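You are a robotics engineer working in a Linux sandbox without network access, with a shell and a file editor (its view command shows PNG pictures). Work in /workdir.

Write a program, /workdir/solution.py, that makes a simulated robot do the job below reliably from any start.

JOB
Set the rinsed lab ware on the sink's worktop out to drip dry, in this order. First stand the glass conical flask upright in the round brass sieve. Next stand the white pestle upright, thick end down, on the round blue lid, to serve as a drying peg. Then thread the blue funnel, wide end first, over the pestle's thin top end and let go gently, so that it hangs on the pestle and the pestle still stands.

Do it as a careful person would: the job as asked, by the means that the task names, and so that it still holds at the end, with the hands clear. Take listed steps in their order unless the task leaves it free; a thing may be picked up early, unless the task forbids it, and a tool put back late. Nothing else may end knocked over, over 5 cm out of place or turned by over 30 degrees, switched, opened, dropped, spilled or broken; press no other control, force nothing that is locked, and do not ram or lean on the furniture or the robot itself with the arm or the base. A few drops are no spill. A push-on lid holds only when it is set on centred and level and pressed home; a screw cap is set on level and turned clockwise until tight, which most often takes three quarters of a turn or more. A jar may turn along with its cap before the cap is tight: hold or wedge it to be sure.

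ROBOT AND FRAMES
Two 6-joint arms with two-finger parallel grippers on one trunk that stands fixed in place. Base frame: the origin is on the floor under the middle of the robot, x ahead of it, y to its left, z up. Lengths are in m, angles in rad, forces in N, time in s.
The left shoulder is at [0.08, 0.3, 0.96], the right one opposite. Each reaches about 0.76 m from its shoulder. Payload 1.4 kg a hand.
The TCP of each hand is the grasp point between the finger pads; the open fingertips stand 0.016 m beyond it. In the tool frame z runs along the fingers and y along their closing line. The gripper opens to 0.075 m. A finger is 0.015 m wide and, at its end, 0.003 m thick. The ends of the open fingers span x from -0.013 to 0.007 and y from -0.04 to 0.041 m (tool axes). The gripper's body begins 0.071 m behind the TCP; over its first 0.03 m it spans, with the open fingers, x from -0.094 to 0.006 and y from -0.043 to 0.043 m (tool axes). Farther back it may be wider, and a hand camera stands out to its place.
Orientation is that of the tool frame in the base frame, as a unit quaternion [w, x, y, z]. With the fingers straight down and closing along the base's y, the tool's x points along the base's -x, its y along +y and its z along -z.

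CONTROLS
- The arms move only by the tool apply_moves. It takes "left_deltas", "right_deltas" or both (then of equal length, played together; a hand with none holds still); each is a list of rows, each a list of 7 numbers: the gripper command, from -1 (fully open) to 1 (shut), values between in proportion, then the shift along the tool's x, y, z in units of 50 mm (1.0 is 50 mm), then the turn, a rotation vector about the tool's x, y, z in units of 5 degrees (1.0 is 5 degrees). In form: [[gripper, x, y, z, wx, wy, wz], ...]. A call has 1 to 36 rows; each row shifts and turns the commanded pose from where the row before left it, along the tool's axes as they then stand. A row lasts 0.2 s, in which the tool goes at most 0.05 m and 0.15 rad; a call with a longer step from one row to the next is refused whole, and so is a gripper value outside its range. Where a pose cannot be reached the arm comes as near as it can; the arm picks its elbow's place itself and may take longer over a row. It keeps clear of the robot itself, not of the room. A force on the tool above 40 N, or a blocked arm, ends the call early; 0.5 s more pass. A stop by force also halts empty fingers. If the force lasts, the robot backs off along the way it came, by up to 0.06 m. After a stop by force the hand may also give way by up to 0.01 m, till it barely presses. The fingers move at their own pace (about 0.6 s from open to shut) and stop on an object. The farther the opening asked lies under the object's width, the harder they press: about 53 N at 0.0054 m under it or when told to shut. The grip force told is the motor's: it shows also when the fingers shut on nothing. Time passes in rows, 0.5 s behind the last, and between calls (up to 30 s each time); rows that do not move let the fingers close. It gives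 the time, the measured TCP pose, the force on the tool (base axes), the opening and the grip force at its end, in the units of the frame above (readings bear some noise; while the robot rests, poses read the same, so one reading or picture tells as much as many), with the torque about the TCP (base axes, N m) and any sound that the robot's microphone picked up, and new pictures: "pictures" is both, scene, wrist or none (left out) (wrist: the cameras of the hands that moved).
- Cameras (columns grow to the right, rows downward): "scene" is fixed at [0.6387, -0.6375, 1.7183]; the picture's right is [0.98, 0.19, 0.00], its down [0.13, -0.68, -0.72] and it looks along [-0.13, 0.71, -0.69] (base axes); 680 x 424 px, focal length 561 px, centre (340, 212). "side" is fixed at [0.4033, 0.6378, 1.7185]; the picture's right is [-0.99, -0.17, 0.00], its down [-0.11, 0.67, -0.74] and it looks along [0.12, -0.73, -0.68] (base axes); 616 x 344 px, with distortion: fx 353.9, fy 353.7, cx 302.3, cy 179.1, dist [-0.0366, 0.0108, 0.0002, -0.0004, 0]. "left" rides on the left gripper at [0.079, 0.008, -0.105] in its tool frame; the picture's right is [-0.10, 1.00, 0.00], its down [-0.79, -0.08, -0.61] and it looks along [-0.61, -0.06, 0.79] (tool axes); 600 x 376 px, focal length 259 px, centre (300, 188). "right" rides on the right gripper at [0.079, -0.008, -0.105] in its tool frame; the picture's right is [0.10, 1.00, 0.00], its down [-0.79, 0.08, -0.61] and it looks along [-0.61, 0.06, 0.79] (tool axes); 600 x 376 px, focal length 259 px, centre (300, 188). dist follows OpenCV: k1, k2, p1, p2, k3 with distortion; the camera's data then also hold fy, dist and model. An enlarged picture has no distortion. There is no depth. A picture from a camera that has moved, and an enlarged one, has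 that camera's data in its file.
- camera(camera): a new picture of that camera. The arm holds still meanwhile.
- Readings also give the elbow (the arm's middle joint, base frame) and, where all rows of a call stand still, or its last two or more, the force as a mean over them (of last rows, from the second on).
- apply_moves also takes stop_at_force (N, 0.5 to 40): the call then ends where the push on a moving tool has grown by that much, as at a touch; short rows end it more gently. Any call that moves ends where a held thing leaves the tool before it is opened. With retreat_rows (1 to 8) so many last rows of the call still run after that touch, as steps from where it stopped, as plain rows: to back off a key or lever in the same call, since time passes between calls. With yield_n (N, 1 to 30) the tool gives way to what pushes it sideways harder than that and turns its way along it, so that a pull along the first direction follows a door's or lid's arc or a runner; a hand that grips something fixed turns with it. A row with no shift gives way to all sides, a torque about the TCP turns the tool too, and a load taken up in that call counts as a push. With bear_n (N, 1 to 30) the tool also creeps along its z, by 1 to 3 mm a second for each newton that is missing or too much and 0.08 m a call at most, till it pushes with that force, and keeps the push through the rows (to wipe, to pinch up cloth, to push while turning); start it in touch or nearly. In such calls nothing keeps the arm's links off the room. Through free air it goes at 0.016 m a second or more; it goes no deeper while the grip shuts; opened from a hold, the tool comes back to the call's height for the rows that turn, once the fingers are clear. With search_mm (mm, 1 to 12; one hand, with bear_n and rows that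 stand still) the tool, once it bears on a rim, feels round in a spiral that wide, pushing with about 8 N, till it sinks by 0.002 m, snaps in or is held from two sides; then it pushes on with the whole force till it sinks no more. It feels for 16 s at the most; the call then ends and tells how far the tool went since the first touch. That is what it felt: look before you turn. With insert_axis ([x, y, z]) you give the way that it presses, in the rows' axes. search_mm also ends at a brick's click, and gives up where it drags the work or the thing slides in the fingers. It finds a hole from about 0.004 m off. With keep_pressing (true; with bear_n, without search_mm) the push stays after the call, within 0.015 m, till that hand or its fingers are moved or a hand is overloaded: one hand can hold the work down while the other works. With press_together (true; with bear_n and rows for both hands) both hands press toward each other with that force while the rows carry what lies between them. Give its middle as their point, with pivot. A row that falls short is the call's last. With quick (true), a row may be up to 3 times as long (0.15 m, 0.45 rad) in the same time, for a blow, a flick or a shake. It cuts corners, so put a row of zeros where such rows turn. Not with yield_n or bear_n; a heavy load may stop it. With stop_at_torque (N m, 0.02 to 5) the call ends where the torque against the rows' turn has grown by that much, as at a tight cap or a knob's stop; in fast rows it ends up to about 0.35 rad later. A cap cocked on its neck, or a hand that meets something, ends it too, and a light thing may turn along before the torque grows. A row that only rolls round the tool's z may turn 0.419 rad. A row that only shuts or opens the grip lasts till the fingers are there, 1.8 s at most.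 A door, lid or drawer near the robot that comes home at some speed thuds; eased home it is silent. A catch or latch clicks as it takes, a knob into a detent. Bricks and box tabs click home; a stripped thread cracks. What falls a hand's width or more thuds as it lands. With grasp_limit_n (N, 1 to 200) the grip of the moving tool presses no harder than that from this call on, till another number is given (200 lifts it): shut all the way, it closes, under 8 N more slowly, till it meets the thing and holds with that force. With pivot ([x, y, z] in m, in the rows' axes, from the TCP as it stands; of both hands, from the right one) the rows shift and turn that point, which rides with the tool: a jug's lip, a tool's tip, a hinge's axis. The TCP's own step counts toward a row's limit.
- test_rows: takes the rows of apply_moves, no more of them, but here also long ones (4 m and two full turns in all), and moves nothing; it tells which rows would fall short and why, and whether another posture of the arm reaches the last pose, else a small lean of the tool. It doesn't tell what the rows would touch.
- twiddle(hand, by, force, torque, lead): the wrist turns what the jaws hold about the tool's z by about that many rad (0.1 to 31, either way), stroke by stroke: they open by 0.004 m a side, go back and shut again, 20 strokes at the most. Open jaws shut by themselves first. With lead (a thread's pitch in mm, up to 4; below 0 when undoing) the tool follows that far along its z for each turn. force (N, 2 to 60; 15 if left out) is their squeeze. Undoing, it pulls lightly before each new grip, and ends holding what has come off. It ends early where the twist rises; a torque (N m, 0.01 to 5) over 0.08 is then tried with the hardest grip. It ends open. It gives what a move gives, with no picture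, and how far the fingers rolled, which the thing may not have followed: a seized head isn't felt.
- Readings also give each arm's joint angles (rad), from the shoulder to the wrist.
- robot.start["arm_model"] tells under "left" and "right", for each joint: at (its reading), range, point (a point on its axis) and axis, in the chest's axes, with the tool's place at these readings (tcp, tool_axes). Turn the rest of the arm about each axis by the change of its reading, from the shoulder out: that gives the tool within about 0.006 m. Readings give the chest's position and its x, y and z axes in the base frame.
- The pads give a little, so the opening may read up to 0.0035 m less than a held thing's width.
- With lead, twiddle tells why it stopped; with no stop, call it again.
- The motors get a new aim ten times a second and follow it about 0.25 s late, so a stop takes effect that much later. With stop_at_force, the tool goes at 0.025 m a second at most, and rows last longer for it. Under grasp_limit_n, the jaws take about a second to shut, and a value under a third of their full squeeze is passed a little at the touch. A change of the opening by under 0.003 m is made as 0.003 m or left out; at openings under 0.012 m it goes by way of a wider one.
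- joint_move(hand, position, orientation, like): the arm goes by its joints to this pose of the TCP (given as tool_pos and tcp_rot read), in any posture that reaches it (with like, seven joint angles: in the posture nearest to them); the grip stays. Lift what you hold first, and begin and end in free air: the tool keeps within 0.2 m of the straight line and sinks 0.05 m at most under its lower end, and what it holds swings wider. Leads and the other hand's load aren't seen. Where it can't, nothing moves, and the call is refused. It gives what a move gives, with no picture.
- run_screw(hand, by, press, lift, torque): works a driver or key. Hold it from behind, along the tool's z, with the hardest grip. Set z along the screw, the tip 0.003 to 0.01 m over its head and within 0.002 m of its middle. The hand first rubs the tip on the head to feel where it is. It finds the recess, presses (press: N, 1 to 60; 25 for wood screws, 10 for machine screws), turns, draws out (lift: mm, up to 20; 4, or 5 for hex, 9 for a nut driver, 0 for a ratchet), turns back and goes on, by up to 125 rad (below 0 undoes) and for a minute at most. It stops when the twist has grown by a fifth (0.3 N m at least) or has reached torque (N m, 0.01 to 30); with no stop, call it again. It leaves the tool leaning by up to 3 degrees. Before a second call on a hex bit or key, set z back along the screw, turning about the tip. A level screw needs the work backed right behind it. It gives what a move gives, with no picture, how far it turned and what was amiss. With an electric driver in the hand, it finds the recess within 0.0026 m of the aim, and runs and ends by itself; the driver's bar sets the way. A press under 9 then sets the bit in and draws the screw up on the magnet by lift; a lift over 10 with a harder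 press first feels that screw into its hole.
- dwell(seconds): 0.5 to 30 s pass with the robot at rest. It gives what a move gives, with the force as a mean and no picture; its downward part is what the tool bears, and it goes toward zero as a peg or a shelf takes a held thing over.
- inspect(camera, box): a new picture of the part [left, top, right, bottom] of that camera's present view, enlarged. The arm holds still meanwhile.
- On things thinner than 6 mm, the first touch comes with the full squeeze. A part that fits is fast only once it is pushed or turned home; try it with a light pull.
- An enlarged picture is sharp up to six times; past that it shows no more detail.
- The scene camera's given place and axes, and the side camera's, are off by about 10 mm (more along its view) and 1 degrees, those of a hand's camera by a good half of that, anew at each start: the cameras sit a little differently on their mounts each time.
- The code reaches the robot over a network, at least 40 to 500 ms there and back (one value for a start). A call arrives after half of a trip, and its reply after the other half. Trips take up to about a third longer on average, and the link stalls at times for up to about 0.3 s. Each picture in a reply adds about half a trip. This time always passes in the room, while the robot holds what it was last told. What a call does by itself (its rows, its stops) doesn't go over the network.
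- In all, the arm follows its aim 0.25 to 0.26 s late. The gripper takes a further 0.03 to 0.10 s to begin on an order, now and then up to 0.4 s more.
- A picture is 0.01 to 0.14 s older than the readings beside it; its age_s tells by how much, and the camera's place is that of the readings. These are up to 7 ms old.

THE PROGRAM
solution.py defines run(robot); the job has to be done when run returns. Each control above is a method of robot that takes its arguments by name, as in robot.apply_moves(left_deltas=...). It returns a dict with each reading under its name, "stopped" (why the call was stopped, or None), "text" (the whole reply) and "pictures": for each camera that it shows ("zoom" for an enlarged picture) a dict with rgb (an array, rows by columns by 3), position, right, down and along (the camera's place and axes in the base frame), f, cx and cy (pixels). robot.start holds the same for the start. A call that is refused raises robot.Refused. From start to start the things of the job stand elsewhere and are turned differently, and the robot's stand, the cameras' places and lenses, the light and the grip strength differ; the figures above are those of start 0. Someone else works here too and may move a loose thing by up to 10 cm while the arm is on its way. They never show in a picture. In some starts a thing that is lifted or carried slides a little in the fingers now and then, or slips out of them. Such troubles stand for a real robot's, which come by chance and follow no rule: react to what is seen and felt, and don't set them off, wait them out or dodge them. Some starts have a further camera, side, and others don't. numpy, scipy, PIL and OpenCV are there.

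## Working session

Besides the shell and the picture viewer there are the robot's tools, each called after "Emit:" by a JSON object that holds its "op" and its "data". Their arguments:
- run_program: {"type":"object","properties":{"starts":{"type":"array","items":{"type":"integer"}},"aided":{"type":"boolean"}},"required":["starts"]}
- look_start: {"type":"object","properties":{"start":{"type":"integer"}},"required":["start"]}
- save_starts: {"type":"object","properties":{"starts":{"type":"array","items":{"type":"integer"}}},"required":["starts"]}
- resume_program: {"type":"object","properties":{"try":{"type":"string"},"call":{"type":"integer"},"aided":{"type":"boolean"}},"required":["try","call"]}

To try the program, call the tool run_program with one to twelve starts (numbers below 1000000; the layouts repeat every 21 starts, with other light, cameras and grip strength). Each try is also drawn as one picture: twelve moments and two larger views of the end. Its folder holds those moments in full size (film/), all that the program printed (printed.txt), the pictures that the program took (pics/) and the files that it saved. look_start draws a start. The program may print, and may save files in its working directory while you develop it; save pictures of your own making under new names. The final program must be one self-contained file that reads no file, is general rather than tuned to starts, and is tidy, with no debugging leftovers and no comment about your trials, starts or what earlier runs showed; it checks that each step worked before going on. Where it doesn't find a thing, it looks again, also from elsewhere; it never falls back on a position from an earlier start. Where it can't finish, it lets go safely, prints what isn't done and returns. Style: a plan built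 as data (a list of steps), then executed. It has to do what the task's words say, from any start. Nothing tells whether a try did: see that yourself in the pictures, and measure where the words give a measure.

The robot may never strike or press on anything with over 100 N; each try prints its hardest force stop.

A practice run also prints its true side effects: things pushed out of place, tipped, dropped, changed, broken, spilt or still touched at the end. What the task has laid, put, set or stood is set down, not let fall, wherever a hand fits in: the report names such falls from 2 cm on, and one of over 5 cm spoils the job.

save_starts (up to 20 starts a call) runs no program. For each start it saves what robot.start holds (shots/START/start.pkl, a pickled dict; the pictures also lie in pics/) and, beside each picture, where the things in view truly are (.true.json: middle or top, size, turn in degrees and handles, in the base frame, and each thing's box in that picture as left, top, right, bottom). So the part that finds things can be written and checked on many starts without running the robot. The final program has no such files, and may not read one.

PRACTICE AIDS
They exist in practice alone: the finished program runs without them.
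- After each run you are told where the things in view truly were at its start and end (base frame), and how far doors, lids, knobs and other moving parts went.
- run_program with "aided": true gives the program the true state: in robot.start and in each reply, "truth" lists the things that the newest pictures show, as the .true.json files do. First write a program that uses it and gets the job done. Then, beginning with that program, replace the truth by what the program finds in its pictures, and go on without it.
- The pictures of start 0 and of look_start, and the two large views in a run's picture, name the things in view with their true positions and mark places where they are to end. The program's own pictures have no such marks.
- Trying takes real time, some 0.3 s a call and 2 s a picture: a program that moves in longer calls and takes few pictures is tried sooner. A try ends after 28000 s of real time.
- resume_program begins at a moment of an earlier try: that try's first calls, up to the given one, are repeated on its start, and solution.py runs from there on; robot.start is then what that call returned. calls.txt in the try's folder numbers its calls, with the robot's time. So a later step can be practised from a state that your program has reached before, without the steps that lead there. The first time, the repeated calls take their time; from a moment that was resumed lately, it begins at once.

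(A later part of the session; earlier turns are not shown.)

```bash
cd /workdir; cat src/g_job.py
```

```text
# thing: what the hand takes    target: what it is brought to
# off: how far from the target's middle the thing may end (m)    lean: how far it may lean then (degrees)
# stages: the heights over its seat at which it is measured on the way down, and the error allowed to the side (m)
Fetch = collections.namedtuple("Fetch", "words thing target")
Put = collections.namedtuple("Put", "words thing target off lean stages")

PLAN = [
    Fetch("have the flask within reach, drawing it nearer with the funnel if need be", "funnel", "flask"),
    Put("stand the flask upright in the sieve", "flask", "sieve", 0.055, 6, ((0.008, 0.008), (-0.001, 0.015))),
    Put("stand the pestle upright on the lid", "pestle", "lid", 0.045, 5, ((0.006, 0.006), (-0.0025, 0.012))),
    Put("hang the funnel on the pestle", "funnel", "pestle", 0.012, 25,
        ((0.025, 0.005), (0.007, 0.0025), (0.001, 0.004))),
]
SET_ASIDE = ((0.006, 0.008), (-0.002, 0.015))
PATIENCE = 30

# Where a free hand looks from: turn off the bearing to its subject, distance from the base, height, pitch.
PERCHES = [(0.0, 0.24, 1.15, 0.95), (0.25, 0.36, 1.22, 0.9), (-0.25, 0.30, 1.25, 0.8)]
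WORK_AREA = np.array([0.6, -0.05, WORKTOP]), 0.65


class Job:
    """Carries out the steps of a plan."""

    def __init__(self, robot):
        self.arms = [Arm(robot, "left"), Arm(robot, "right")]
        self.sight = Sight(robot, self.arms)
        self.things = self.sight.things
        self.homes = {}
        self.reach = dict.fromkeys(self.things.values(), 0.785)

    def other(self, arm):
        return self.arms[arm is self.arms[0]]

    def obstacles(self, besides=None):
        held = [arm.held for arm in self.arms]
        return [thing for thing in self.homes if thing is not besides and thing not in held]

    def distance(self, thing):
        return min(arm.distance(thing.p) for arm in self.arms)

    def is_done(self, step):
        thing, target = self.things[step.thing], self.things[step.target]
        if isinstance(step, Fetch):
            return self.distance(target) < self.reach[target]
        if not all(body in self.sight.known and body in self.obstacles() for body in (thing, target)):
            return False
        rest = 0 if target.room else target.height - target.floor
        miss = thing.at(rest) - target.at(target.floor + rest)
        return np.hypot(*miss[:2]) < step.off and abs(miss[2]) < 0.008 and thing.tilt < step.lean

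    # Looking

    def wake(self):
        """Check the hands' cameras, and bring the hands up from in front of the cupboard."""
        for camera in self.sight.cameras:
            if camera.rig in self.arms:
                self.sight.calibrate(camera)
        for arm in self.arms:
            bearing, _, z = arm.to_polar(arm)[:3]
            way = [bearing, 0.24, max(z, 1.0), 0, 1.4, 0], [bearing, 0.24, 1.15, 0, 1.05, 0]
            arm.follow([Body(*arm.from_polar(np.array(q))) for q in way], 0.18)
            self.perch(arm, WORK_AREA[0])

    def perch(self, arm, subject, place=PERCHES[0]):
        """Take a free hand out of the way, to where its camera sees the subject."""
        aside, far, z, pitch = place
        goal = Body(*arm.from_polar(np.array([arm.bearing(subject) + aside, far, z, -aside, pitch, 0])))
        if np.linalg.norm(arm.twist_to(goal) / [1, 1, 1, 6, 6, 6]) > 0.045:
            arm.follow(route(arm, goal, self.obstacles(), self.other(arm)), 0.16)

    def search(self):
        """Find the things whose place is not known: near where they were, then all over, then from elsewhere."""
        def missing():
            return [thing for thing in self.things.values() if thing not in self.sight.known]

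        for thing in missing():
            if thing in self.homes:
                self.sight.find([thing], thing.p * [1, 1, 0] + WORKTOP * UP, 0.13)
        for place in PERCHES:
            for arm in self.arms:
                if missing() and not arm.held:
                    self.perch(arm, np.mean([thing.p for thing in self.homes] or [WORK_AREA[0]], 0), place)
            if missing():
                self.sight.find(missing(), *WORK_AREA)
            if missing() and self.sight.known:
                self.sight.find(missing(), np.mean([thing.p for thing in self.sight.known], 0), 0.3)
            for thing in self.sight.known:
                self.homes.setdefault(thing, thing.p.copy())
        if missing():
            raise Trouble("not found standing: " + ", ".join(thing.name for thing in missing()))

    def check(self, arm, focus, count):
        """Look at the things in focus with the hand's own camera and so many others; react to what has changed."""
        sight, before = self.sight, {thing: thing.p.copy() for thing in self.obstacles()}
        if arm.held and arm.gap < 0.006:
            raise Trouble(f"the {arm.held.name} has left the hand")
        for thing, vote in sight.look(focus, sight.best_cameras(focus, count, arm)).items():
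            if vote > -0.05 or sight.look([thing], sight.best_cameras([thing], 4, arm))[thing] > 0:
                continue
            if thing is arm.held:
                sight.loosen(thing, variances(10, 8))
                if sight.look([thing], sight.best_cameras([thing], 4, arm))[thing] < 0:
                    raise Trouble(f"the {thing.name} is not seen in the hand")
            elif not sight.confirm(thing, thing.p) or thing.offset(before[thing]) > 0.008:
                raise Change(f"the {thing.name} has moved")

    # Choosing

    def free_spots(self, thing):
        """Bare places on the worktop, between where the things stood."""
        rims = np.vstack([home + other.width * heading(span(np.pi, 0.4)) for other, home in self.homes.items()])
        hull = cv2.convexHull(rims[:, :2].astype(np.float32))
        spots = np.vstack([self.homes[thing], grid(np.arange(0.3, 0.9, 0.025), span(0.7, 0.025), [WORKTOP])])
        free = np.array([cv2.pointPolygonTest(hull, tuple(spot[:2]), True) > thing.width - 0.004 for spot in spots])
        for other in self.obstacles(thing):
            free &= other.offset(spots) > other.bulk[:, 0].max() + thing.bulk[:, 0].max() + 0.012
        return spots[free]

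    def ways_on(self, arm, thing, support, grasps):
        """For each grasp, the best Way to set the thing on the support."""
        feet, extra, rise = seats(arm, support)
        yaws, costs = place_costs(arm, grasps, feet, rise, self.obstacles(thing))
        costs += extra
        return [Way(costs[k, i], feet[i], yaws[k, i], rise) for k, i in enumerate(costs.argmin(1))]

    def ways_aside(self, arm, thing, aim, grasps):
        """The same for a bare spot: one from which an arm can go on with the aim, or else one near its first place."""
        spots = self.free_spots(thing)
        yaws, costs = place_costs(arm, grasps, spots, LIFT, self.obstacles(thing))
        for i in np.flatnonzero(costs.min(0) < IMPOSSIBLE):
            costs[:, i] += min(self.best_grasp(hand, thing, spots[i], aim)[0] for hand in self.arms) if aim \
                else 200 * np.linalg.norm(spots[i] - self.homes[thing])
        return [Way(costs[k, i] + DETOUR, spots[i], yaws[k, i], LIFT) for k, i in enumerate(costs.argmin(1))]

    def aim(self, step):
        """A function that tells what it would cost an arm to finish the step from each of some grasps."""
        thing, target = self.things[step.thing], self.things[step.target]

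        @functools.lru_cache(None)
        def drawing(arm, *grasp):
            others = [other for other in self.obstacles(thing) if other is not target]
            return stroke(arm, thing, held_pose(np.array(grasp)), target, others)[0]

        if isinstance(step, Fetch):
            return lambda arm, grasps: [drawing(arm, *grasp) for grasp in grasps]
        return lambda arm, grasps: [way.cost for way in self.ways_on(arm, thing, target, grasps)]

    def best_grasp(self, arm, thing, foot, aim):
        """The cheapest grasp of the thing standing at foot, as (cost, arm, grasp, yaw)."""
        grasps, yaws, costs = pick_costs(arm, thing, foot, self.obstacles(thing))
        if not len(grasps):
            return np.inf, arm, None, None
        costs += aim(arm, grasps)
        return costs.min(), arm, grasps[costs.argmin()], yaws[costs.argmin()]

    def choose(self, thing, aim, arms):
        """The arm, grasp and yaw to take a thing with: straight to the aim, or by way of a bare spot."""
        def detour(arm, grasps):
            return [way.cost for way in self.ways_aside(arm, thing, aim, grasps)]

        options = []
        for how in (aim, detour):
            options += [self.best_grasp(arm, thing, thing.p, how) for arm in arms]
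            cost, *choice = min(options, key=lambda option: option[0])
            if cost < DETOUR + 10:
                break
        if cost > IMPOSSIBLE:
            self.note_shortfall(thing)
            self.sight.known.remove(thing)
            raise DeadEnd(f"the {thing.name} cannot be taken to where it is needed")
        return choice

    def note_shortfall(self, thing):
        """Remember that the thing could not be taken from as far as it stands."""
        self.reach[thing] = max(NEAR_ENOUGH + 0.01, min(self.reach[thing], self.distance(thing) - 0.008))

    # Acting

    def travel(self, arm, goal, focus):
        """Go to the goal in legs, and look after each whether all is as it was."""
        way = route(arm, goal, self.obstacles(), self.other(arm))
        steps = np.linalg.norm(np.diff([pose.p for pose in way], axis=0), axis=1)
        legs = np.digitize(np.r_[np.cumsum(steps[::-1])[::-1], 0], (0.05, 0.13, 0.25))
        for leg, poses in itertools.groupby(zip(legs, way), key=lambda pair: pair[0]):
            arm.follow([pose for _, pose in poses], 0.08 if arm.held else 0.14)
            self.check(arm, self.sight.known if leg else focus, 1 if leg else 3)

    def pick(self, thing, target, aim):
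        """Take a standing thing and lift it; gives the arm."""
        def pose(back):
            return Body(*drawn_back(*grip_pose(thing.p, yaw, grasp), back))

        arm, grasp, yaw = self.choose(thing, aim, self.arms)
        self.perch(self.other(arm), (thing.p + target.p) / 2)
        self.travel(arm, pose(STAND_OFF), [thing])
        _, grasp, yaw = self.choose(thing, aim, [arm])
        if np.linalg.norm(pose(STAND_OFF).p - arm.p) > 0.025:
            self.travel(arm, pose(STAND_OFF), [thing])
        arm.slide(pose(STAND_OFF), 0.004)
        for back in (0.03, 0, 0, 0):
            arm.slide(pose(back), 0.003 if back else 0.002)
            self.check(arm, [thing], 1)
            if np.all(np.abs((arm.within_reach(pose(0)).p - arm.p) @ arm.R) < (0.005, 0.002, 0.003)):
                break
        miss = (pose(0).p - arm.p) @ arm.R
        if grasp[2] + miss[2] > thing.shallow + 0.002:
            self.note_shortfall(thing)
            raise Trouble(f"the fingers fall short of the {thing.name}")
        if np.any(np.abs(miss) > (0.009, 0.005, 0.012)):
            raise Trouble(f"the fingers did not get round the {thing.name}")
        arm.set_gap(0)
        if abs(arm.gap - 2 * thing.radius(grasp[1])) > 0.009:
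            raise Trouble(f"the fingers did not shut on the {thing.name}")
        arm.held = thing
        self.sight.loosen(thing, variances(2.5, 2.5))
        arm.slide(arm.shifted(LIFT * UP), 0.008)
        self.check(arm, [thing], 2)
        return arm

    def place(self, arm, way, support=None, stages=SET_ASIDE):
        """Set the held thing down that Way, on the support or on the worktop."""
        thing, (cost, foot, yaw, rise) = arm.held, way
        if cost > IMPOSSIBLE:
            raise DeadEnd(f"no place within reach for the {thing.name}")
        focus, offset = ([thing, support], foot - support.p) if support else ([thing], None)
        *above, (depth, leeway) = ((rise, 0.007),) + stages

        def seat(height):
            return (support.p + offset if support else foot) + height * UP

        def is_at(height, aside, up, tilt):
            miss = thing.p - seat(height)
            return np.hypot(*miss[:2]) < aside and abs(miss[2]) < up and thing.tilt < tilt

        def go_to(height, tries):
            arm.slide(upright_pose(arm, seat(height), yaw), 0.0012 + abs(height) / 40, tries, 0.04)
            self.check(arm, focus, 3 if height < 0.01 else 2)

        def line_up(height, aside):
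            for ease in (1, 1.25, 1.5, 1.75, 2):
                if is_at(height, ease * aside, ease * (0.0025 + height / 4), ease * 1.3):
                    return
                go_to(height, 3)
            raise Trouble(f"the {thing.name} could not be lined up")

        self.perch(self.other(arm), foot)
        self.travel(arm, upright_pose(arm, seat(rise), yaw), focus)
        for stage in above:
            line_up(*stage)
        for ease in (1, 1.3, 1.6, None):
            go_to(depth, 4)
            if not ease:
                raise Trouble(f"the {thing.name} did not come to rest")
            if is_at(0, ease * leeway, ease * 0.005, ease * 2.5):
                break
            go_to(above[-1][0], 3)
            line_up(*above[-1])
        self.let_go(arm)
        self.sight.loosen(thing, variances(3, 3))
        if support:
            self.sight.loosen(support, variances(np.array([1.5, 1.5, 0.3]), 0.5))
        self.check(arm, focus, 3)
        if thing.tilt < 4 and (not support or support.room):
            self.sight.stand(thing, thing.middle, 2)

    def draw_nearer(self, arm, thing):
        """Draw a standing thing towards the arm with the rim of what it holds."""
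        focus = [arm.held, thing]
        self.perch(self.other(arm), thing.p)
        for _ in range(3):
            cost, way = stroke(arm, arm.held, arm.inverse() @ arm.held, thing, self.obstacles(thing))
            if cost > IMPOSSIBLE:
                raise DeadEnd(f"the {thing.name} is out of reach")
            if np.linalg.norm(arm.twist_to(way[0]) / [1, 1, 1, 6, 6, 6]) < 0.035:
                break
            self.travel(arm, arm.within_reach(way[0]), focus)
        self.sight.known.remove(thing)
        for pose in way:
            arm.slide(pose, 0.004, 3, 0.035)
        if not self.sight.confirm(thing, thing.p + way[-1].p - way[0].p):
            raise Change(f"the {thing.name} has not come as far as meant")

    def let_go(self, arm):
        """Open the hand, gently at first, and draw it back."""
        arm.held = None
        arm.set_gap(min(arm.gap + 0.007, arm.FULL_GAP))
        arm.set_gap(arm.FULL_GAP)
        arm.follow([Body(*drawn_back(arm.p, arm.R, STAND_OFF))], 0.06)

    def recover(self):
        """After trouble: give up a thing that has left the hand, and get clear of the things."""
        for arm in self.arms:
            if arm.held and arm.gap < 0.006:
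                self.sight.known.remove(arm.held)
                arm.held = None
            if arm.held:
                arm.follow([arm.shifted(0.02 * UP)], 0.04)
            elif arm.grip > -1 or any(thing.distance(arm.p) < 0.03 for thing in self.obstacles()):
                self.let_go(arm)

    def put_back(self):
        """Set down whatever is held, as near to its first place as may be."""
        for arm in self.arms:
            if arm.held:
                self.place(arm, self.ways_aside(arm, arm.held, None, held_grasp(arm)[None])[0])

    def advance(self, step):
        """Bring a step nearer to its end."""
        thing, target, aim = self.things[step.thing], self.things[step.target], self.aim(step)
        arm = next((arm for arm in self.arms if arm.held is thing), None)
        if not arm:
            self.put_back()
            arm = self.pick(thing, target, aim)
        grasps = held_grasp(arm)[None]
        cost = aim(arm, grasps)[0]
        detour = self.ways_aside(arm, thing, aim, grasps)[0] if cost > DETOUR + 10 else None
        if detour and detour.cost < cost:
            self.place(arm, detour)
        elif isinstance(step, Fetch):
            self.draw_nearer(arm, target)
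        else:
            self.place(arm, self.ways_on(arm, thing, target, grasps)[0], target, step.stages)

    def withdraw(self):
        """Put down what is still held, take both hands clear, and look over the work."""
        self.put_back()
        for arm in self.arms:
            self.perch(arm, np.mean([thing.p for thing in self.homes] or [WORK_AREA[0]], 0))
        if self.sight.known:
            self.check(self.arms[0], self.sight.known, 3)

    def execute(self, plan):
        """Work at the first step that is not done, until all hold or patience is spent; gives the steps not done."""
        def todo():
            return [step for step in plan if not self.is_done(step)]

        patience, prepare = PATIENCE, self.wake
        while patience > -PATIENCE / 4:
            try:
                prepare()
                if patience > 0:
                    self.search()
                if patience > 0 and todo():
                    self.advance(todo()[0])
                else:
                    self.withdraw()
                    if patience <= 0 or not todo():
                        break
                patience -= 1
            except Trouble as trouble:
                print(trouble)
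                patience = max(patience - trouble.weight, min(patience - 2, 0))
            prepare = self.recover
        return todo()


def run(robot):
    for step in Job(robot).execute(PLAN):
        print("Not done:", step.words)
```

```bash
cd /workdir; cat src/e_plan.py
```

```text
STAND_OFF = 0.065
LIFT = 0.025
NEAR_ENOUGH = 0.745  # from this distance, an arm can take a thing with ease
DETOUR = 25  # the cost of setting a thing down on the way
IMPOSSIBLE = 1000
YAWS = np.radians([0, -10, 10, -20, 20, -32, 32, -45, 45])
PITCHES = np.radians([-12, -8, -4, 0, 4, 8, 14, 20, 26, 33, 41, 50])

# A way to set a thing down: where its foot goes, where the fingers point, and from how high it comes.
Way = collections.namedtuple("Way", "cost foot yaw rise")


def clearance(arm, p, R, gap, things, load=None, other=None):
    """For tool poses: the arm's slack, and the least distance of arm and load to things, worktop and other arm."""
    slack, middles, radii = arm.balls(p, R, gap, load)
    room = (middles[..., :-12, 2] - radii[:-12]).min(-1) - WORKTOP + 0.004
    for thing in things:
        room = np.minimum(room, (thing.distance(middles) - radii).min(-1))
    if other:
        _, theirs, _ = other.balls(other.p, other.R, other.gap)
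        apart = np.linalg.norm(middles[..., ::5, None, :] - theirs[::6], axis=-1)
        room = np.minimum(room, apart.min((-1, -2)) - 0.09)
    return slack, room


def unease(slack, room):
    """The cost of being near the arm's limits or near an obstacle."""
    lack = np.maximum(-0.014 - slack, 0.003 - room)
    return (np.maximum(0.015 - slack, 0) / 0.01) ** 2 + (np.minimum(slack, 0) / 0.0015) ** 2 \
        + (np.maximum(0.028 - room, 0) / 0.008) ** 2 + IMPOSSIBLE * (lack > 0) * (1 + 100 * lack)


def route(arm, goal, things, other):
    """A clear way for the arm and its load to the goal, low where it carries something."""
    load = (arm.inverse() @ arm.held).place(arm.held.skin()) if arm.held else None
    a, b = arm.to_polar(arm), arm.to_polar(goal)
    blend = np.array([np.interp(np.linspace(0, 4, 45), np.arange(5), row) for row in np.eye(5)]).T

    def poses(vias):
        ends = np.ones((len(vias), 1, 1))
        return arm.from_polar(blend @ np.concatenate([ends * a, vias, ends * b], 1))

    def judge(vias):
        p, R = poses(vias)
        slack, room = clearance(arm, p, R, arm.gap, things, load, other)
        slack[:, [0, 1, -2, -1]], room[:, [0, -1]] = 1, 1
        steps = np.linalg.norm(np.diff(p, axis=1), axis=-1) + 0.1 * np.linalg.norm(np.diff(R, axis=1), axis=(-1, -2))
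        worry = unease(slack + 0.002, room)
        height = 5 * (p[:, 1:, 2] - WORKTOP) if arm.held else 0
        return (steps * (1 + height + worry[:, 1:])).sum(1) + 0.02 * worry.max(1), worry.max(1)

    straight = a + (b - a) * np.array([[0.25], [0.5], [0.75]])
    best, rng = straight[None], np.random.default_rng(0)
    if judge(best)[1][0] > 1:
        scale = np.array([0.12, 0.06, 0.05, 0.1, 0.0 if arm.held else 0.15, 0.0])
        vias = a + (b - a) * np.sort(rng.uniform(-0.4, 1.4, (240, 3, 1)).clip(0, 1), axis=1)
        vias[..., 0] += rng.normal(0, 0.12, (240, 1))
        vias[..., 1] -= rng.uniform(0, 0.2, (240, 1)) * rng.uniform(0, 1, (240, 3))
        vias[..., 2] = np.maximum(vias[..., 2], rng.uniform(1.0, 1.25, (240, 1)))
        for shrink in (1, 0.7, 0.5, 0.35, 0.25, 0.15, None):
            vias = np.concatenate([best, vias])
            best = vias[np.argsort(judge(vias)[0])[:4]]
            if shrink:
                vias = np.repeat(best, 15, 0) + shrink * scale * rng.normal(size=(60, 3, 6)) * rng.integers(2, size=(60, 3, 1))
        if judge(best[:1])[1][0] >= IMPOSSIBLE:
            raise Trouble(f"no clear way for the {arm.name} arm")
    p, R = poses(best[:1])
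    return [Body(*pose) for pose in zip(p[0, 1:-1], R[0, 1:-1])] + [goal]


def drawn_back(p, R, by):
    """Tool poses drawn back off a thing: along the fingers but never downward, and dipping where they were level."""
    x, y, z = np.moveaxis(R, -1, 0)
    dip = np.maximum(z[..., 2:] + 0.2, 0) * by / STAND_OFF
    return (p - by * unit(z - UP * np.maximum(z[..., 2:], 0)),
            np.stack([x * np.cos(dip) - z * np.sin(dip), y, z * np.cos(dip) + x * np.sin(dip)], -1))


def grip_pose(foot, yaw, grasp):
    """Tool poses on an upright thing; a grasp is (pitch, height on the thing, its axis' depth beyond the TCP)."""
    R = tool_axes(yaw, grasp[..., 0])
    return foot + grasp[..., 1:2] * UP - grasp[..., 2:3] * R[..., 2], R


def visit_cost(arm, p, R, rise, things):
    """The cost of coming to tool poses with an open hand and of leaving them upward by rise, or the reverse."""
    places, axes = zip((p + rise * UP, R), *(drawn_back(p, R, by) for by in np.linspace(0, STAND_OFF, 4)))
    slack, room = clearance(arm, np.array(places), np.array(axes), arm.FULL_GAP, things)
    return unease(slack.min(0), room.min(0))


def pick_costs(arm, thing, foot, things):
    """The possible grasps of a thing that stands at foot, each with its best yaw and its cost."""
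    grasps = grid(PITCHES, thing.grips, np.linspace(-0.002, thing.shallow, 4))
    pitch, height, depth = grasps.T
    yaws = arm.bearing(foot) + YAWS
    costs = visit_cost(arm, *grip_pose(foot, yaws, grasps[:, None]), LIFT, things) + (YAWS / 0.5) ** 2
    total = costs.min(1) + ((pitch - 0.35) / 0.3) ** 2 + 60 * (height - thing.grips[0]) \
        + ((depth + 0.002) / 0.006) ** 2 + 5 * (depth / thing.shallow) ** 4 + 4 * arm.distance(foot)
    best = np.arange(0, len(grasps), 4) + total.reshape(-1, 4).argmin(1)
    best = best[total[best] < IMPOSSIBLE]
    return grasps[best], yaws[costs[best].argmin(1)], total[best]


def held_grasp(arm):
    """The grasp in which the arm really has its load."""
    axis, fingers, reach = arm.held.axis, arm.R[:, 2], arm.p - arm.held.p
    height, back = np.linalg.lstsq(np.c_[axis, fingers], reach, rcond=None)[0]
    return np.array([np.arcsin(-fingers @ axis), height, -back])


def upright_pose(arm, foot, yaw):
    """The tool's pose, pointing along yaw, at which its load stands upright at foot."""
    spin = swing(arm.held.axis, UP)
    fingers = spin @ arm.R[:, 2]
    spin = turn((yaw - np.arctan2(fingers[1], fingers[0])) * UP) @ spin
    return Body(foot + spin @ (arm.p - arm.held.p), spin @ arm.R)


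def place_costs(arm, grasps, feet, rise, things):
    """For each grasp and foot: the best yaw to set the thing down with, and its cost."""
    yaws = arm.bearing(feet)[:, None] + YAWS
    p, R = grip_pose(feet[:, None], yaws, grasps[:, None, None])
    cost = visit_cost(arm, p, R, rise, things) + (YAWS / 0.5) ** 2
    return yaws[np.arange(len(feet)), cost.argmin(2)], cost.min(2)


def seats(arm, support):
    """Feet for a thing on a support, their costs, and how far it has to rise to clear the support's top."""
    ring = heading(arm.bearing(support.p) + np.radians([180, 120, 240, 60, 300]))
    offsets = np.vstack([np.zeros(3), support.room / 2 * ring, support.room * ring][:3 if support.room else 1])
    cost = (np.linalg.norm(offsets, axis=1) / 0.015) ** 2
    return support.at(support.floor) + offsets, cost, support.height - support.floor + 0.016



def stroke(arm, hook, held, thing, things):
    """The cost and tool poses of drawing a thing nearer with the rim of a hook, which has the pose held in the hand.

    The hand turns so that the rim stands out beyond the fingers. It comes down beside the thing, and pushes it
    sideways and ever more towards the arm as the rim gets behind it. The rim has to touch it low, lest it tip.
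    """
    side, pitch, roll, yaw, extra, first = grid((-1, 1), (0, -0.15, -0.3, -0.45), (0, 0.45, 0.85, 1.25),
                                                (-0.17, 0.05, 0.3, 0.55), (0.01, 0.025, 0.05), (0.5, 0.65, 0.85)).T
    bearing = arm.bearing(thing.p)
    R = tool_axes(bearing + side * yaw, pitch, -side * roll)
    hand, load = arm.hand_balls(0.015), held.place(hook.skin())
    high = extra - np.minimum((R[:, 2] @ hand[:, :3].T - hand[:, 3]).min(1), (R[:, 2] @ load.T).min(1) + 0.005)
    behind = np.minimum(first[:, None] + 0.15 * np.arange(6), 1.0)
    push, drift = (heading(bearing + side[:, None] * (np.pi / 2 + behind - lag)) for lag in (0, 0.12))
    drift = np.cumsum(drift, 1) - drift[:, :1]
    drift *= (NEAR_ENOUGH - arm.distance(thing.p)) / (drift[:, -1:] @ heading(bearing))[..., None]
    rim = held.place(hook.width * heading(span(np.pi, 0.15)) + 0.006 * UP) @ np.swapaxes(R, -1, -2)
    touch = rim[:, None] + thing.radius(high[:, None] + rim[..., 2])[:, None, :, None] * push[:, :, None]
    touch = np.take_along_axis(touch, (touch @ push[..., None]).argmax(2)[..., None], 2)[:, :, 0]
    at_thing = thing.p - touch * [1, 1, 0] + high[:, None, None] * UP
    cost = unease(arm.posture(at_thing + drift, R[:, None])[0].min(1), 1) + ((0.85 - first) / 0.15) ** 2 + 2 * roll ** 2 \
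        + (np.maximum(high + touch[..., 2].max(1) - 0.045, 0) / 0.012) ** 2
    few = np.argsort(cost)[:200]
    R, at_thing, drift = R[few, None], at_thing[few], drift[few]
    off = -side[few, None, None] * heading(bearing + np.pi / 2) * [[0.03], [0.018]] + [0.08 * UP, 0 * UP]
    p = at_thing + drift
    p = np.concatenate([p[:, :1] + off, p, p[:, -1:] + off[:, ::-1]], 1)
    room = np.min([clearance(arm, p, R, 0.015, things, load)[1].min(1)]
                  + [(other.offset(thing.p + drift) - other.width - thing.width).min(1) for other in things], 0)
    body = held.place(hook.skin()[hook.skin()[:, 2] > 0.04])
    snagged = clearance(arm, at_thing, R, 0.015, [thing], body)[1].min(1) < 0.002
    cost = cost[few] + unease(1, room) + IMPOSSIBLE * snagged
    return cost.min(), [Body(place, R[cost.argmin(), 0]) for place in p[cost.argmin()]]


def held_pose(grasp):
    """The pose in the tool frame of a thing in this grasp."""
    return Body(*grip_pose(np.zeros(3), 0.0, grasp)).inverse()
```

```bash
cd /workdir; cat src/c_view.py src/d_arm.py
```

```text
class Camera:
    """A camera on its rig: an arm, or a stand of its own."""

    def __init__(self, name, picture, arm=None):
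        axes = Rotation.from_matrix(np.c_[picture["right"], picture["down"], picture["along"]]).as_matrix()
        eye = Body(picture["position"], axes)
        self.name, self.first, self.rig = name, picture, arm or eye
        self.mount = self.rig.inverse() @ eye
        self.f, self.centre = picture["f"], np.array([picture["cx"], picture["cy"]])
        self.size = np.array(picture["rgb"].shape[1::-1])

    @property
    def eye(self):
        return self.rig @ self.mount

    def box(self, points):
        """The part of its picture to enlarge for these points; None where they are out of view."""
        q = self.eye.inverse().place(points)
        uv = self.centre + self.f * q[:, :2] / np.maximum(q[:, 2:], 1e-3)
        low, high = np.clip([uv.min(0), uv.max(0)], 0, self.size)
        if (high - low).min() < 8:
            return None
        half = self.size / 2 * np.clip(((high - low) / self.size).max(), 0.18, 0.98)
        middle = np.clip((low + high) / 2, half, self.size - half)
        return np.r_[middle - half, middle + half].astype(int).tolist()


class View:
    """A picture; it holds as long as its camera stays where it is."""
    COARSE = 4

    def __init__(self, camera, picture, arms=()):
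        self.camera, self.f = camera, picture["f"]
        self.centre = np.array([picture["cx"], picture["cy"]]) - 0.5
        self.image = picture["rgb"].astype(np.float32)
        self.size = np.array(self.image.shape[1::-1])
        self.fields = {}
        self.clear = self.clear_depth(arms)

    def clear_depth(self, arms):
        """Over a coarse grid of pixels: how far the view is free of the arms."""
        eye = self.camera.eye
        cols, rows = np.meshgrid(*[np.arange(self.COARSE // 2, n + self.COARSE, self.COARSE) for n in self.size])
        rays = unit(np.dstack([(np.dstack([cols, rows]) - self.centre) / self.f, np.ones(cols.shape)]))
        depth = np.full(cols.shape, np.inf)
        for arm in arms:
            _, middles, radii = arm.balls(arm.p, arm.R, arm.gap)
            for middle, radius in zip(eye.inverse().place(middles), radii):
                if np.linalg.norm(middle) > radius + 0.028:
                    along = rays @ middle
                    hit = (along > 0) & (middle @ middle - along ** 2 < radius ** 2)
                    depth[hit] = np.minimum(depth, along * rays[..., 2])[hit]
        depth[[0, -2, -1]] = depth[:, [0, -2, -1]] = 0
        return depth

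    def project(self, points, tangents):
        """For edge points: their pixels, the edges' normals in the picture, and whether they are in sight."""
        eye = self.camera.eye
        q, t = ((points - eye.p) @ eye.R).astype(np.float32), (tangents @ eye.R).astype(np.float32)
        flat = q[..., :2] / np.maximum(q[..., 2:], 1e-3)
        uv = self.centre + self.f * flat
        normals = unit(t[..., :2] - flat * t[..., 2:])[..., ::-1] * [1, -1]
        col, row = np.moveaxis(np.clip(uv, 0, self.size - 1).astype(int) // self.COARSE, -1, 0)
        return uv, normals, (q[..., 2] > 0.02) & (q[..., 2] < self.clear[row, col])

    def scale(self, point):
        """Pixels to the metre at a point."""
        eye = self.camera.eye
        return self.f / max((point - eye.p) @ eye.R[:, 2], 0.05)

    def field(self, blur):
        """The edges as vectors of twice their normals' angle, up to 1 long, blurred by so many pixels."""
        level = max(0, int(round(2 * np.log2(blur))))
        if level not in self.fields:
            blur = 2 ** (level / 2)
            smooth = cv2.GaussianBlur(self.image, (0, 0), max(0.7, 0.4 * blur))
            gx, gy = (cv2.Sobel(smooth, cv2.CV_32F, *order) for order in ((1, 0), (0, 1)))
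            tensor = np.dstack([(gx * gx - gy * gy).sum(2), 2 * (gx * gy).sum(2), (gx * gx + gy * gy).sum(2)])
            tensor = cv2.GaussianBlur(tensor, (0, 0), 0.7 * blur)
            self.fields[level] = tensor[..., :2] / (tensor[..., 2:] + 1.5 * np.median(tensor[..., 2]) + 1)
        return self.fields[level]

    def evidence(self, points, tangents, blur, least=0.25):
        """For outlines: above 0 where the picture shows them, below 0 where it should and does not."""
        uv, n, shown = self.project(points, tangents)
        col, row = np.moveaxis(np.clip(uv + 0.5, 0, self.size - 1).astype(int), -1, 0)
        edge = self.field(blur)[row, col]
        agree = edge[..., 0] * (n[..., 0] ** 2 - n[..., 1] ** 2) + edge[..., 1] * 2 * n[..., 0] * n[..., 1]
        return ((agree - least) * shown).mean(-1)

    def edges(self, uv, normals, reach, band):
        """The nearest strong edge, or band of edges, along each normal: its offset in pixels and its strength."""
        pad = int(6 + 4 * band)
        across, along = np.arange(-2 * reach - pad, 2 * reach + pad + 1) / 2, np.arange(-3, 4) * 1.5
        spots = (uv[:, None, None] + across[:, None, None] * normals[:, None, None]
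                 + along[:, None] * (normals[:, ::-1] * [1, -1])[:, None, None]).astype(np.float32)
        cut = cv2.remap(self.image, spots.reshape(len(uv), -1, 2), None, cv2.INTER_LINEAR,
                        borderMode=cv2.BORDER_REPLICATE).reshape(*spots.shape[:3], 3).mean(2)
        slope = np.linalg.norm(gaussian_filter1d(cut, 2, axis=1, order=1), axis=2)
        slope = gaussian_filter1d(slope, 2 * band + 0.1, axis=1)[:, pad - 1:1 - pad]
        a, b, c, across = slope[:, :-2], slope[:, 1:-1], slope[:, 2:], across[pad:-pad]
        merit = ((b >= a) & (b > c)) * np.sqrt(b) * np.exp(-(across / reach) ** 2)
        best = np.arange(len(uv)), merit.argmax(1)
        offset = across[best[1]] + 0.25 * (a - c)[best] / np.minimum((a - 2 * b + c)[best], -1e-6)
        return offset, b[best] * (merit[best] > 0)

    def sweep(self, thing, feet):
        """The evidence for the thing standing upright at each of these feet (of one height)."""
        model, eye = Thing(thing.name, (0, 0, 0)), self.camera.eye.p - feet
        ring = np.round(np.log(np.hypot(eye[:, 0], eye[:, 1]) + 0.02) / 0.2)
        found = np.zeros(len(feet))
        for k in np.unique(ring):
            at = np.flatnonzero(ring == k)
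            points, tangents = model.outline(np.array([np.exp(0.2 * k) - 0.02, 0, eye[0, 2]]), 60)
            blur = 0.003 * self.scale(feet[at].mean(0))
            for part in np.array_split(at, len(at) // 3000 + 1):
                spin = turn(-np.arctan2(eye[part, 1], eye[part, 0])[:, None] * UP)
                found[part] = self.evidence(points @ spin + feet[part, None], tangents @ spin, min(blur, 4))
        return found

    def outline(self, model, others, count):
        """A model's edges, less those behind the others, and the share of them that this leaves."""
        eye = self.camera.eye.p
        points, tangents = model.outline(eye, count)
        free = np.ones(len(points), bool)
        for other in others:
            free &= ~other.hides(eye, points)
        return points[free], tangents[free], free.mean()

    def seek(self, model, root, others):
        """The likeliest pose of a model by random search, as multiples of the columns of root."""
        points, tangents, _ = self.outline(model, others, 60)
        scale, rng = self.scale(points.mean(0)), np.random.default_rng(0)
        unsure = np.linalg.norm(root[:3]) + 0.08 * np.linalg.norm(root[3:])
        tries = 1.25 * rng.normal(size=(int(np.clip(3e7 * unsure ** 2, 200, 8000)), 6))
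        best = np.zeros((1, 6))
        for blur, keep in ((0.003, 60), (0.002, 30), (0.002, 10), (0.0012, 5), (0.0012, 1)):
            tries = np.vstack([best, tries])
            twists = tries @ root.T
            spin = turn(-twists[:, 3:])
            merit = self.evidence((points - model.p) @ spin + model.p + twists[:, None, :3], tangents @ spin,
                                  blur * scale) - 0.005 * (tries ** 2).sum(1)
            best = tries[np.argsort(-merit)[:keep]]
            size = (len(best) * min(25, len(tries) // keep + 10), 6)
            tries = best[rng.integers(len(best), size=size[0])] \
                + min(0.6, 3 * blur / unsure) * rng.normal(size=size) * rng.uniform(0.2, 1.5, (size[0], 1))
        return best[0]

    def locate(self, model, doubt, others=()):
        """Fit a model whose pose has the covariance doubt. Gives the fitted model, its covariance, the evidence."""
        root, eye = np.linalg.cholesky(doubt), self.camera.eye
        points, tangents, share = self.outline(model, others, 60)
        if share < 0.15 or share * self.project(points, tangents)[2].mean() < 0.15:
            return model, doubt, 0.0
        x, scale = self.seek(model, root, others), self.scale(points.mean(0))
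        error = np.hypot(0.3, (0.0004 + 0.5 * model.band) * scale)
        for reach in np.array([0.0025, 0.0018, 0.0012, 0.0012]) + model.band:
            reach, guess = max(2, round(reach * scale)), model.moved(root @ x)
            points, tangents, share = self.outline(guess, others, 140)
            uv, n, shown = self.project(points, tangents)
            if shown.sum() < 12:
                return model, doubt, 0.0
            offset, strength = self.edges(uv, n, reach, model.band * scale)
            q = eye.inverse().place(points)
            slope = (np.c_[n, -(n * q[:, :2]).sum(1) / q[:, 2]] * self.f / q[:, 2:]) @ eye.R.T
            swell = np.sign(((points - guess.middle) * slope).sum(1))
            J = np.c_[np.c_[slope, np.cross(points - guess.p, slope)] @ root, 0.7 * error * swell]
            trust = shown * strength ** 2 / (strength ** 2 + 0.5) / error ** 2 / 8
            step = np.zeros(7)
            for width in (1.0, 0.7, 0.5, 0.5):
                weight = trust / (1 + ((offset - J @ step) / (width * reach)) ** 2) ** 2
                unsure = np.linalg.inv(J.T @ (J * weight[:, None]) + np.eye(7))
                step = unsure @ (J.T @ (weight * offset) - np.r_[x, 0])
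            x = x + step[:6]
        evidence = share * self.evidence(points, tangents, 0.0012 * scale, model.faintest)
        return model.moved(root @ x), root @ unsure[:6, :6] @ root.T, float(evidence)

def capped(twist, shift, angle):
    return np.concatenate([part * min(1, most / (np.linalg.norm(part) + 1e-9))
                           for part, most in ((twist[:3], shift), (twist[3:], angle))])


class Arm(Body):
    """One arm. Its frame is the tool's true pose: the readings corrected by what the cameras have shown."""
    WRIST = np.array([-0.043, 0.0, -0.167])
    WRIST_LINK = 0.0737
    FULL_GAP = 0.075
    SPARE = 0.003  # this much short of its full length, the arm is still steady

    def __init__(self, robot, name):
        self.robot, self.name = robot, name
        joints = np.array(robot.start["arm_model"][name]["point"]) + robot.start["chest position"]
        self.base = joints[0] * [1, 1, 0]
        self.shoulder = np.hypot(*(joints[1] - joints[0])[:2]), joints[1][2]
        self.upper, self.fore = np.linalg.norm(joints[3] - joints[1]), np.linalg.norm(joints[4] - joints[3])
        self.read = self.aim = self.sighted = self.reading(robot.start)
        super().__init__(self.read.p, self.read.R)
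        self.gap, self.grip, self.held = robot.start[name + "_finger_gap"], -1.0, None

    def reading(self, reply):
        w, x, y, z = reply[self.name + "_tcp_rot"]
        return Body(reply[self.name + "_tool_pos"], Rotation.from_quat([x, y, z, w]).as_matrix())

    def note(self, reply):
        """Move the pose, and what is held, by as much as the readings have moved."""
        read, before = self.reading(reply), self.inverse()
        self.put(Body(self.p + read.p - self.read.p, read.R @ self.read.R.T @ self.R))
        if self.held:
            self.held.put(self @ before @ self.held)
        self.read, self.gap = read, reply[self.name + "_finger_gap"]

    def as_read(self, p, R):
        return p - self.p + self.read.p, R @ self.R.T @ self.read.R

    def bearing(self, p):
        return np.arctan2(p[..., 1] - self.base[1], p[..., 0] - self.base[0])

    def distance(self, p):
        return np.hypot(p[..., 1] - self.base[1], p[..., 0] - self.base[0])

    def posture(self, p, R):
        """For tool poses: how far inside its limits the arm stays (m), and its shoulder, elbow and wrist."""
        p, R = self.as_read(p, R)
        centre = p + R @ self.WRIST
        out = heading(self.bearing(centre))
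        forward, rise = (R[..., 2] * out).sum(-1), R[..., 2, 2]
        slope = np.arctan2(rise, forward)
        wrist = centre - self.WRIST_LINK * (out * np.cos(slope)[..., None] + UP * np.sin(slope)[..., None])
        shoulder = self.base + out * self.shoulder[0] + UP * self.shoulder[1]
        far, high = ((wrist - shoulder) * out).sum(-1), (wrist - shoulder)[..., 2]
        length = np.maximum(np.hypot(far, high), 1e-3)
        lift = np.arctan2(high, far) + np.arccos(
            np.clip((self.upper ** 2 + length ** 2 - self.fore ** 2) / (2 * self.upper * length), -1, 1))
        elbow = shoulder + self.upper * (out * np.cos(lift)[..., None] + UP * np.sin(lift)[..., None])
        bend = np.arctan2((wrist - elbow)[..., 2], ((wrist - elbow) * out).sum(-1)) - slope
        slack = np.minimum.reduce([self.upper + self.fore - self.SPARE - length, length - 0.12, 0.3 * (1.75 - bend),
                                   0.3 * (bend + 1.25), 0.3 * (np.hypot(forward, rise) - 0.3), 0.3 * (2.9 - lift)])
        return slack, shoulder, elbow, wrist

    def hand_balls(self, gap):
        """Balls (x, y, z, radius) in the tool frame that cover fingers, gripper, wrist and camera."""
        finger = np.array([(1, 3, 11, 6), (0, 4, -3, 7), (-1, 6, -18, 8), (-3, 9, -34, 10), (-5, 12, -50, 12),
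                           (-5, 12, -66, 12), (-18, 5, -12, 8), (-28, 8, -34, 14), (-36, 10, -58, 18),
                           (-68, 10, -60, 18)]) + [0, 500 * gap, 0, 0]
        side = 9 if self.name == "left" else -9
        body = [(x, y, -84, 20) for x in (-14, -44, -74) for y in (-28, 0, 28)]
        body += [(-43, 0, -120, 32), (-43, 0, -160, 33), (-43, 0, -200, 36), (-90, 0, -167, 36)]
        body += [(x, side, -117, 9) for x in (0, 20, 40, 60)] + [(87, side, -116, 17)]
        return np.vstack([finger, finger * [1, -1, 1, 1], body]) / 1000

    def balls(self, p, R, gap, load=None):
        """For tool poses: the arm's slack, and middles and radii of balls that cover the arm and its load."""
        local = self.hand_balls(gap)
        if load is not None:
            local = np.vstack([local, np.c_[load, np.zeros(len(load))]])
        slack, shoulder, elbow, wrist = self.posture(p, R)
        links = [wrist + t * (elbow - wrist) for t in np.linspace(0, 1, 7)]
        links += [elbow + t * (shoulder - elbow) for t in np.linspace(0.2, 1, 5)]
        middles = np.concatenate([p[..., None, :] + local[:, :3] @ np.swapaxes(R, -1, -2), np.stack(links, -2)], -2)
        return slack, middles, np.r_[local[:, 3], np.full(len(links), 0.042)]

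    def send(self, rows, aim):
        try:
            reply = self.robot.apply_moves(**{self.name + "_deltas": rows})
        except self.robot.Refused as refusal:
            raise Trouble(f"a move was refused: {refusal}") from refusal
        self.note(reply)
        self.aim = self.read if reply["stopped"] else aim
        if reply["stopped"]:
            raise Trouble(f"the {self.name} arm stopped: {reply['stopped']}")

    def within_reach(self, pose):
        """The pose, drawn in where it lies beyond the stretched arm."""
        beyond = np.clip(-self.posture(pose.p, pose.R)[0], 0, 0.03) * (self.distance(pose.p) > 0.4)
        return pose.shifted(-beyond * heading(self.bearing(pose.p)))

    def command(self, poses):
        """Play true poses, one to a row."""
        for part in np.array_split(poses, -(-len(poses) // 36)):
            rows, aim = [], self.aim
            for pose in map(self.within_reach, part):
                before, aim = aim, Body(*self.as_read(pose.p, pose.R))
                step = before.inverse() @ aim
                rows.append([self.grip, *(step.p / 0.05).tolist(), *(np.degrees(rotvec_of(step.R)) / 5).tolist()])
            self.send(rows, aim)

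    @property
    def lead(self):
        """The twist by which the command runs ahead of the soft joints."""
        return self.read.twist_to(self.aim)

    def bearing_lead(self, pose):
        """The lead that bears the arm and its load at a pose, against weight and friction."""
        mass = self.held.mass if self.held else 0
        across = heading(self.bearing(pose.p) + np.pi / 2)
        return np.r_[(0.006 + 0.16 * mass) * self.distance(pose.p) * UP, -0.28 * mass * across]

    def follow(self, poses, speed, lead=None):
        """Go through poses at speed (m/s), starting and ending softly."""
        keys = [self.moved(self.lead)] + [pose.moved(self.bearing_lead(pose) if lead is None else lead) for pose in poses]
        twists = [a.twist_to(b) for a, b in zip(keys, keys[1:])]
        marks = np.cumsum([0] + [max(np.linalg.norm(twist[:3]) / (0.2 * speed),
                                     np.linalg.norm(twist[3:]) / min(0.09, 0.8 * speed), 1e-6) for twist in twists])
        pace = np.r_[0.35, np.ones(int(marks[-1]) + 1), 0.35]
        places = np.interp(np.cumsum(pace) / pace.sum() * marks[-1], marks, np.arange(len(keys))) * (1 - 1e-9)
        self.command([keys[int(s)].moved(s % 1 * twists[int(s)]) for s in places])

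    def slide(self, goal, within=0.002, tries=5, speed=0.05):
        """Go straight to a near goal, and work off what the soft joints leave of the way."""
        goal = self.within_reach(goal)
        usual = self.bearing_lead(goal) / 2
        rising = goal.p[2] > self.p[2] + 0.008
        self.follow([goal], speed, None if rising else usual + capped(self.lead - usual, 0.02, 0.04))
        for _ in range(tries):
            miss = self.twist_to(goal)
            if np.linalg.norm(miss[:3]) < within and np.linalg.norm(miss[3:]) < max(0.012, 4 * within):
                break
            lead = self.lead - miss + capped(miss, 0.01, 0.03)
            self.follow([goal], speed, usual + capped(lead - usual, 0.025, 0.05))
        if np.linalg.norm(goal.p - self.p) > 0.02:
            raise Trouble(f"the {self.name} arm did not get where it should")

    def set_gap(self, gap):
        self.grip = float(1 - 2 * gap / self.FULL_GAP)
        self.send([[self.grip, 0, 0, 0, 0, 0, 0]], self.aim)

    def to_polar(self, pose):
        """A pose as bearing, distance, height, yaw off the bearing, pitch and roll."""
        bearing, z = self.bearing(pose.p), pose.R[:, 2]
        off = (np.arctan2(z[1], z[0]) - bearing + np.pi) % (2 * np.pi) - np.pi
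        return np.array([bearing, self.distance(pose.p), pose.p[2], off, np.arctan2(-z[2], np.hypot(*z[:2])),
                         np.arctan2(pose.R[2, 1], -pose.R[2, 0])])

    def from_polar(self, q):
        bearing, distance, height, off, pitch, roll = np.moveaxis(q, -1, 0)
        return (self.base + distance[..., None] * heading(bearing) + height[..., None] * UP,
                tool_axes(bearing + off, pitch, roll))
```

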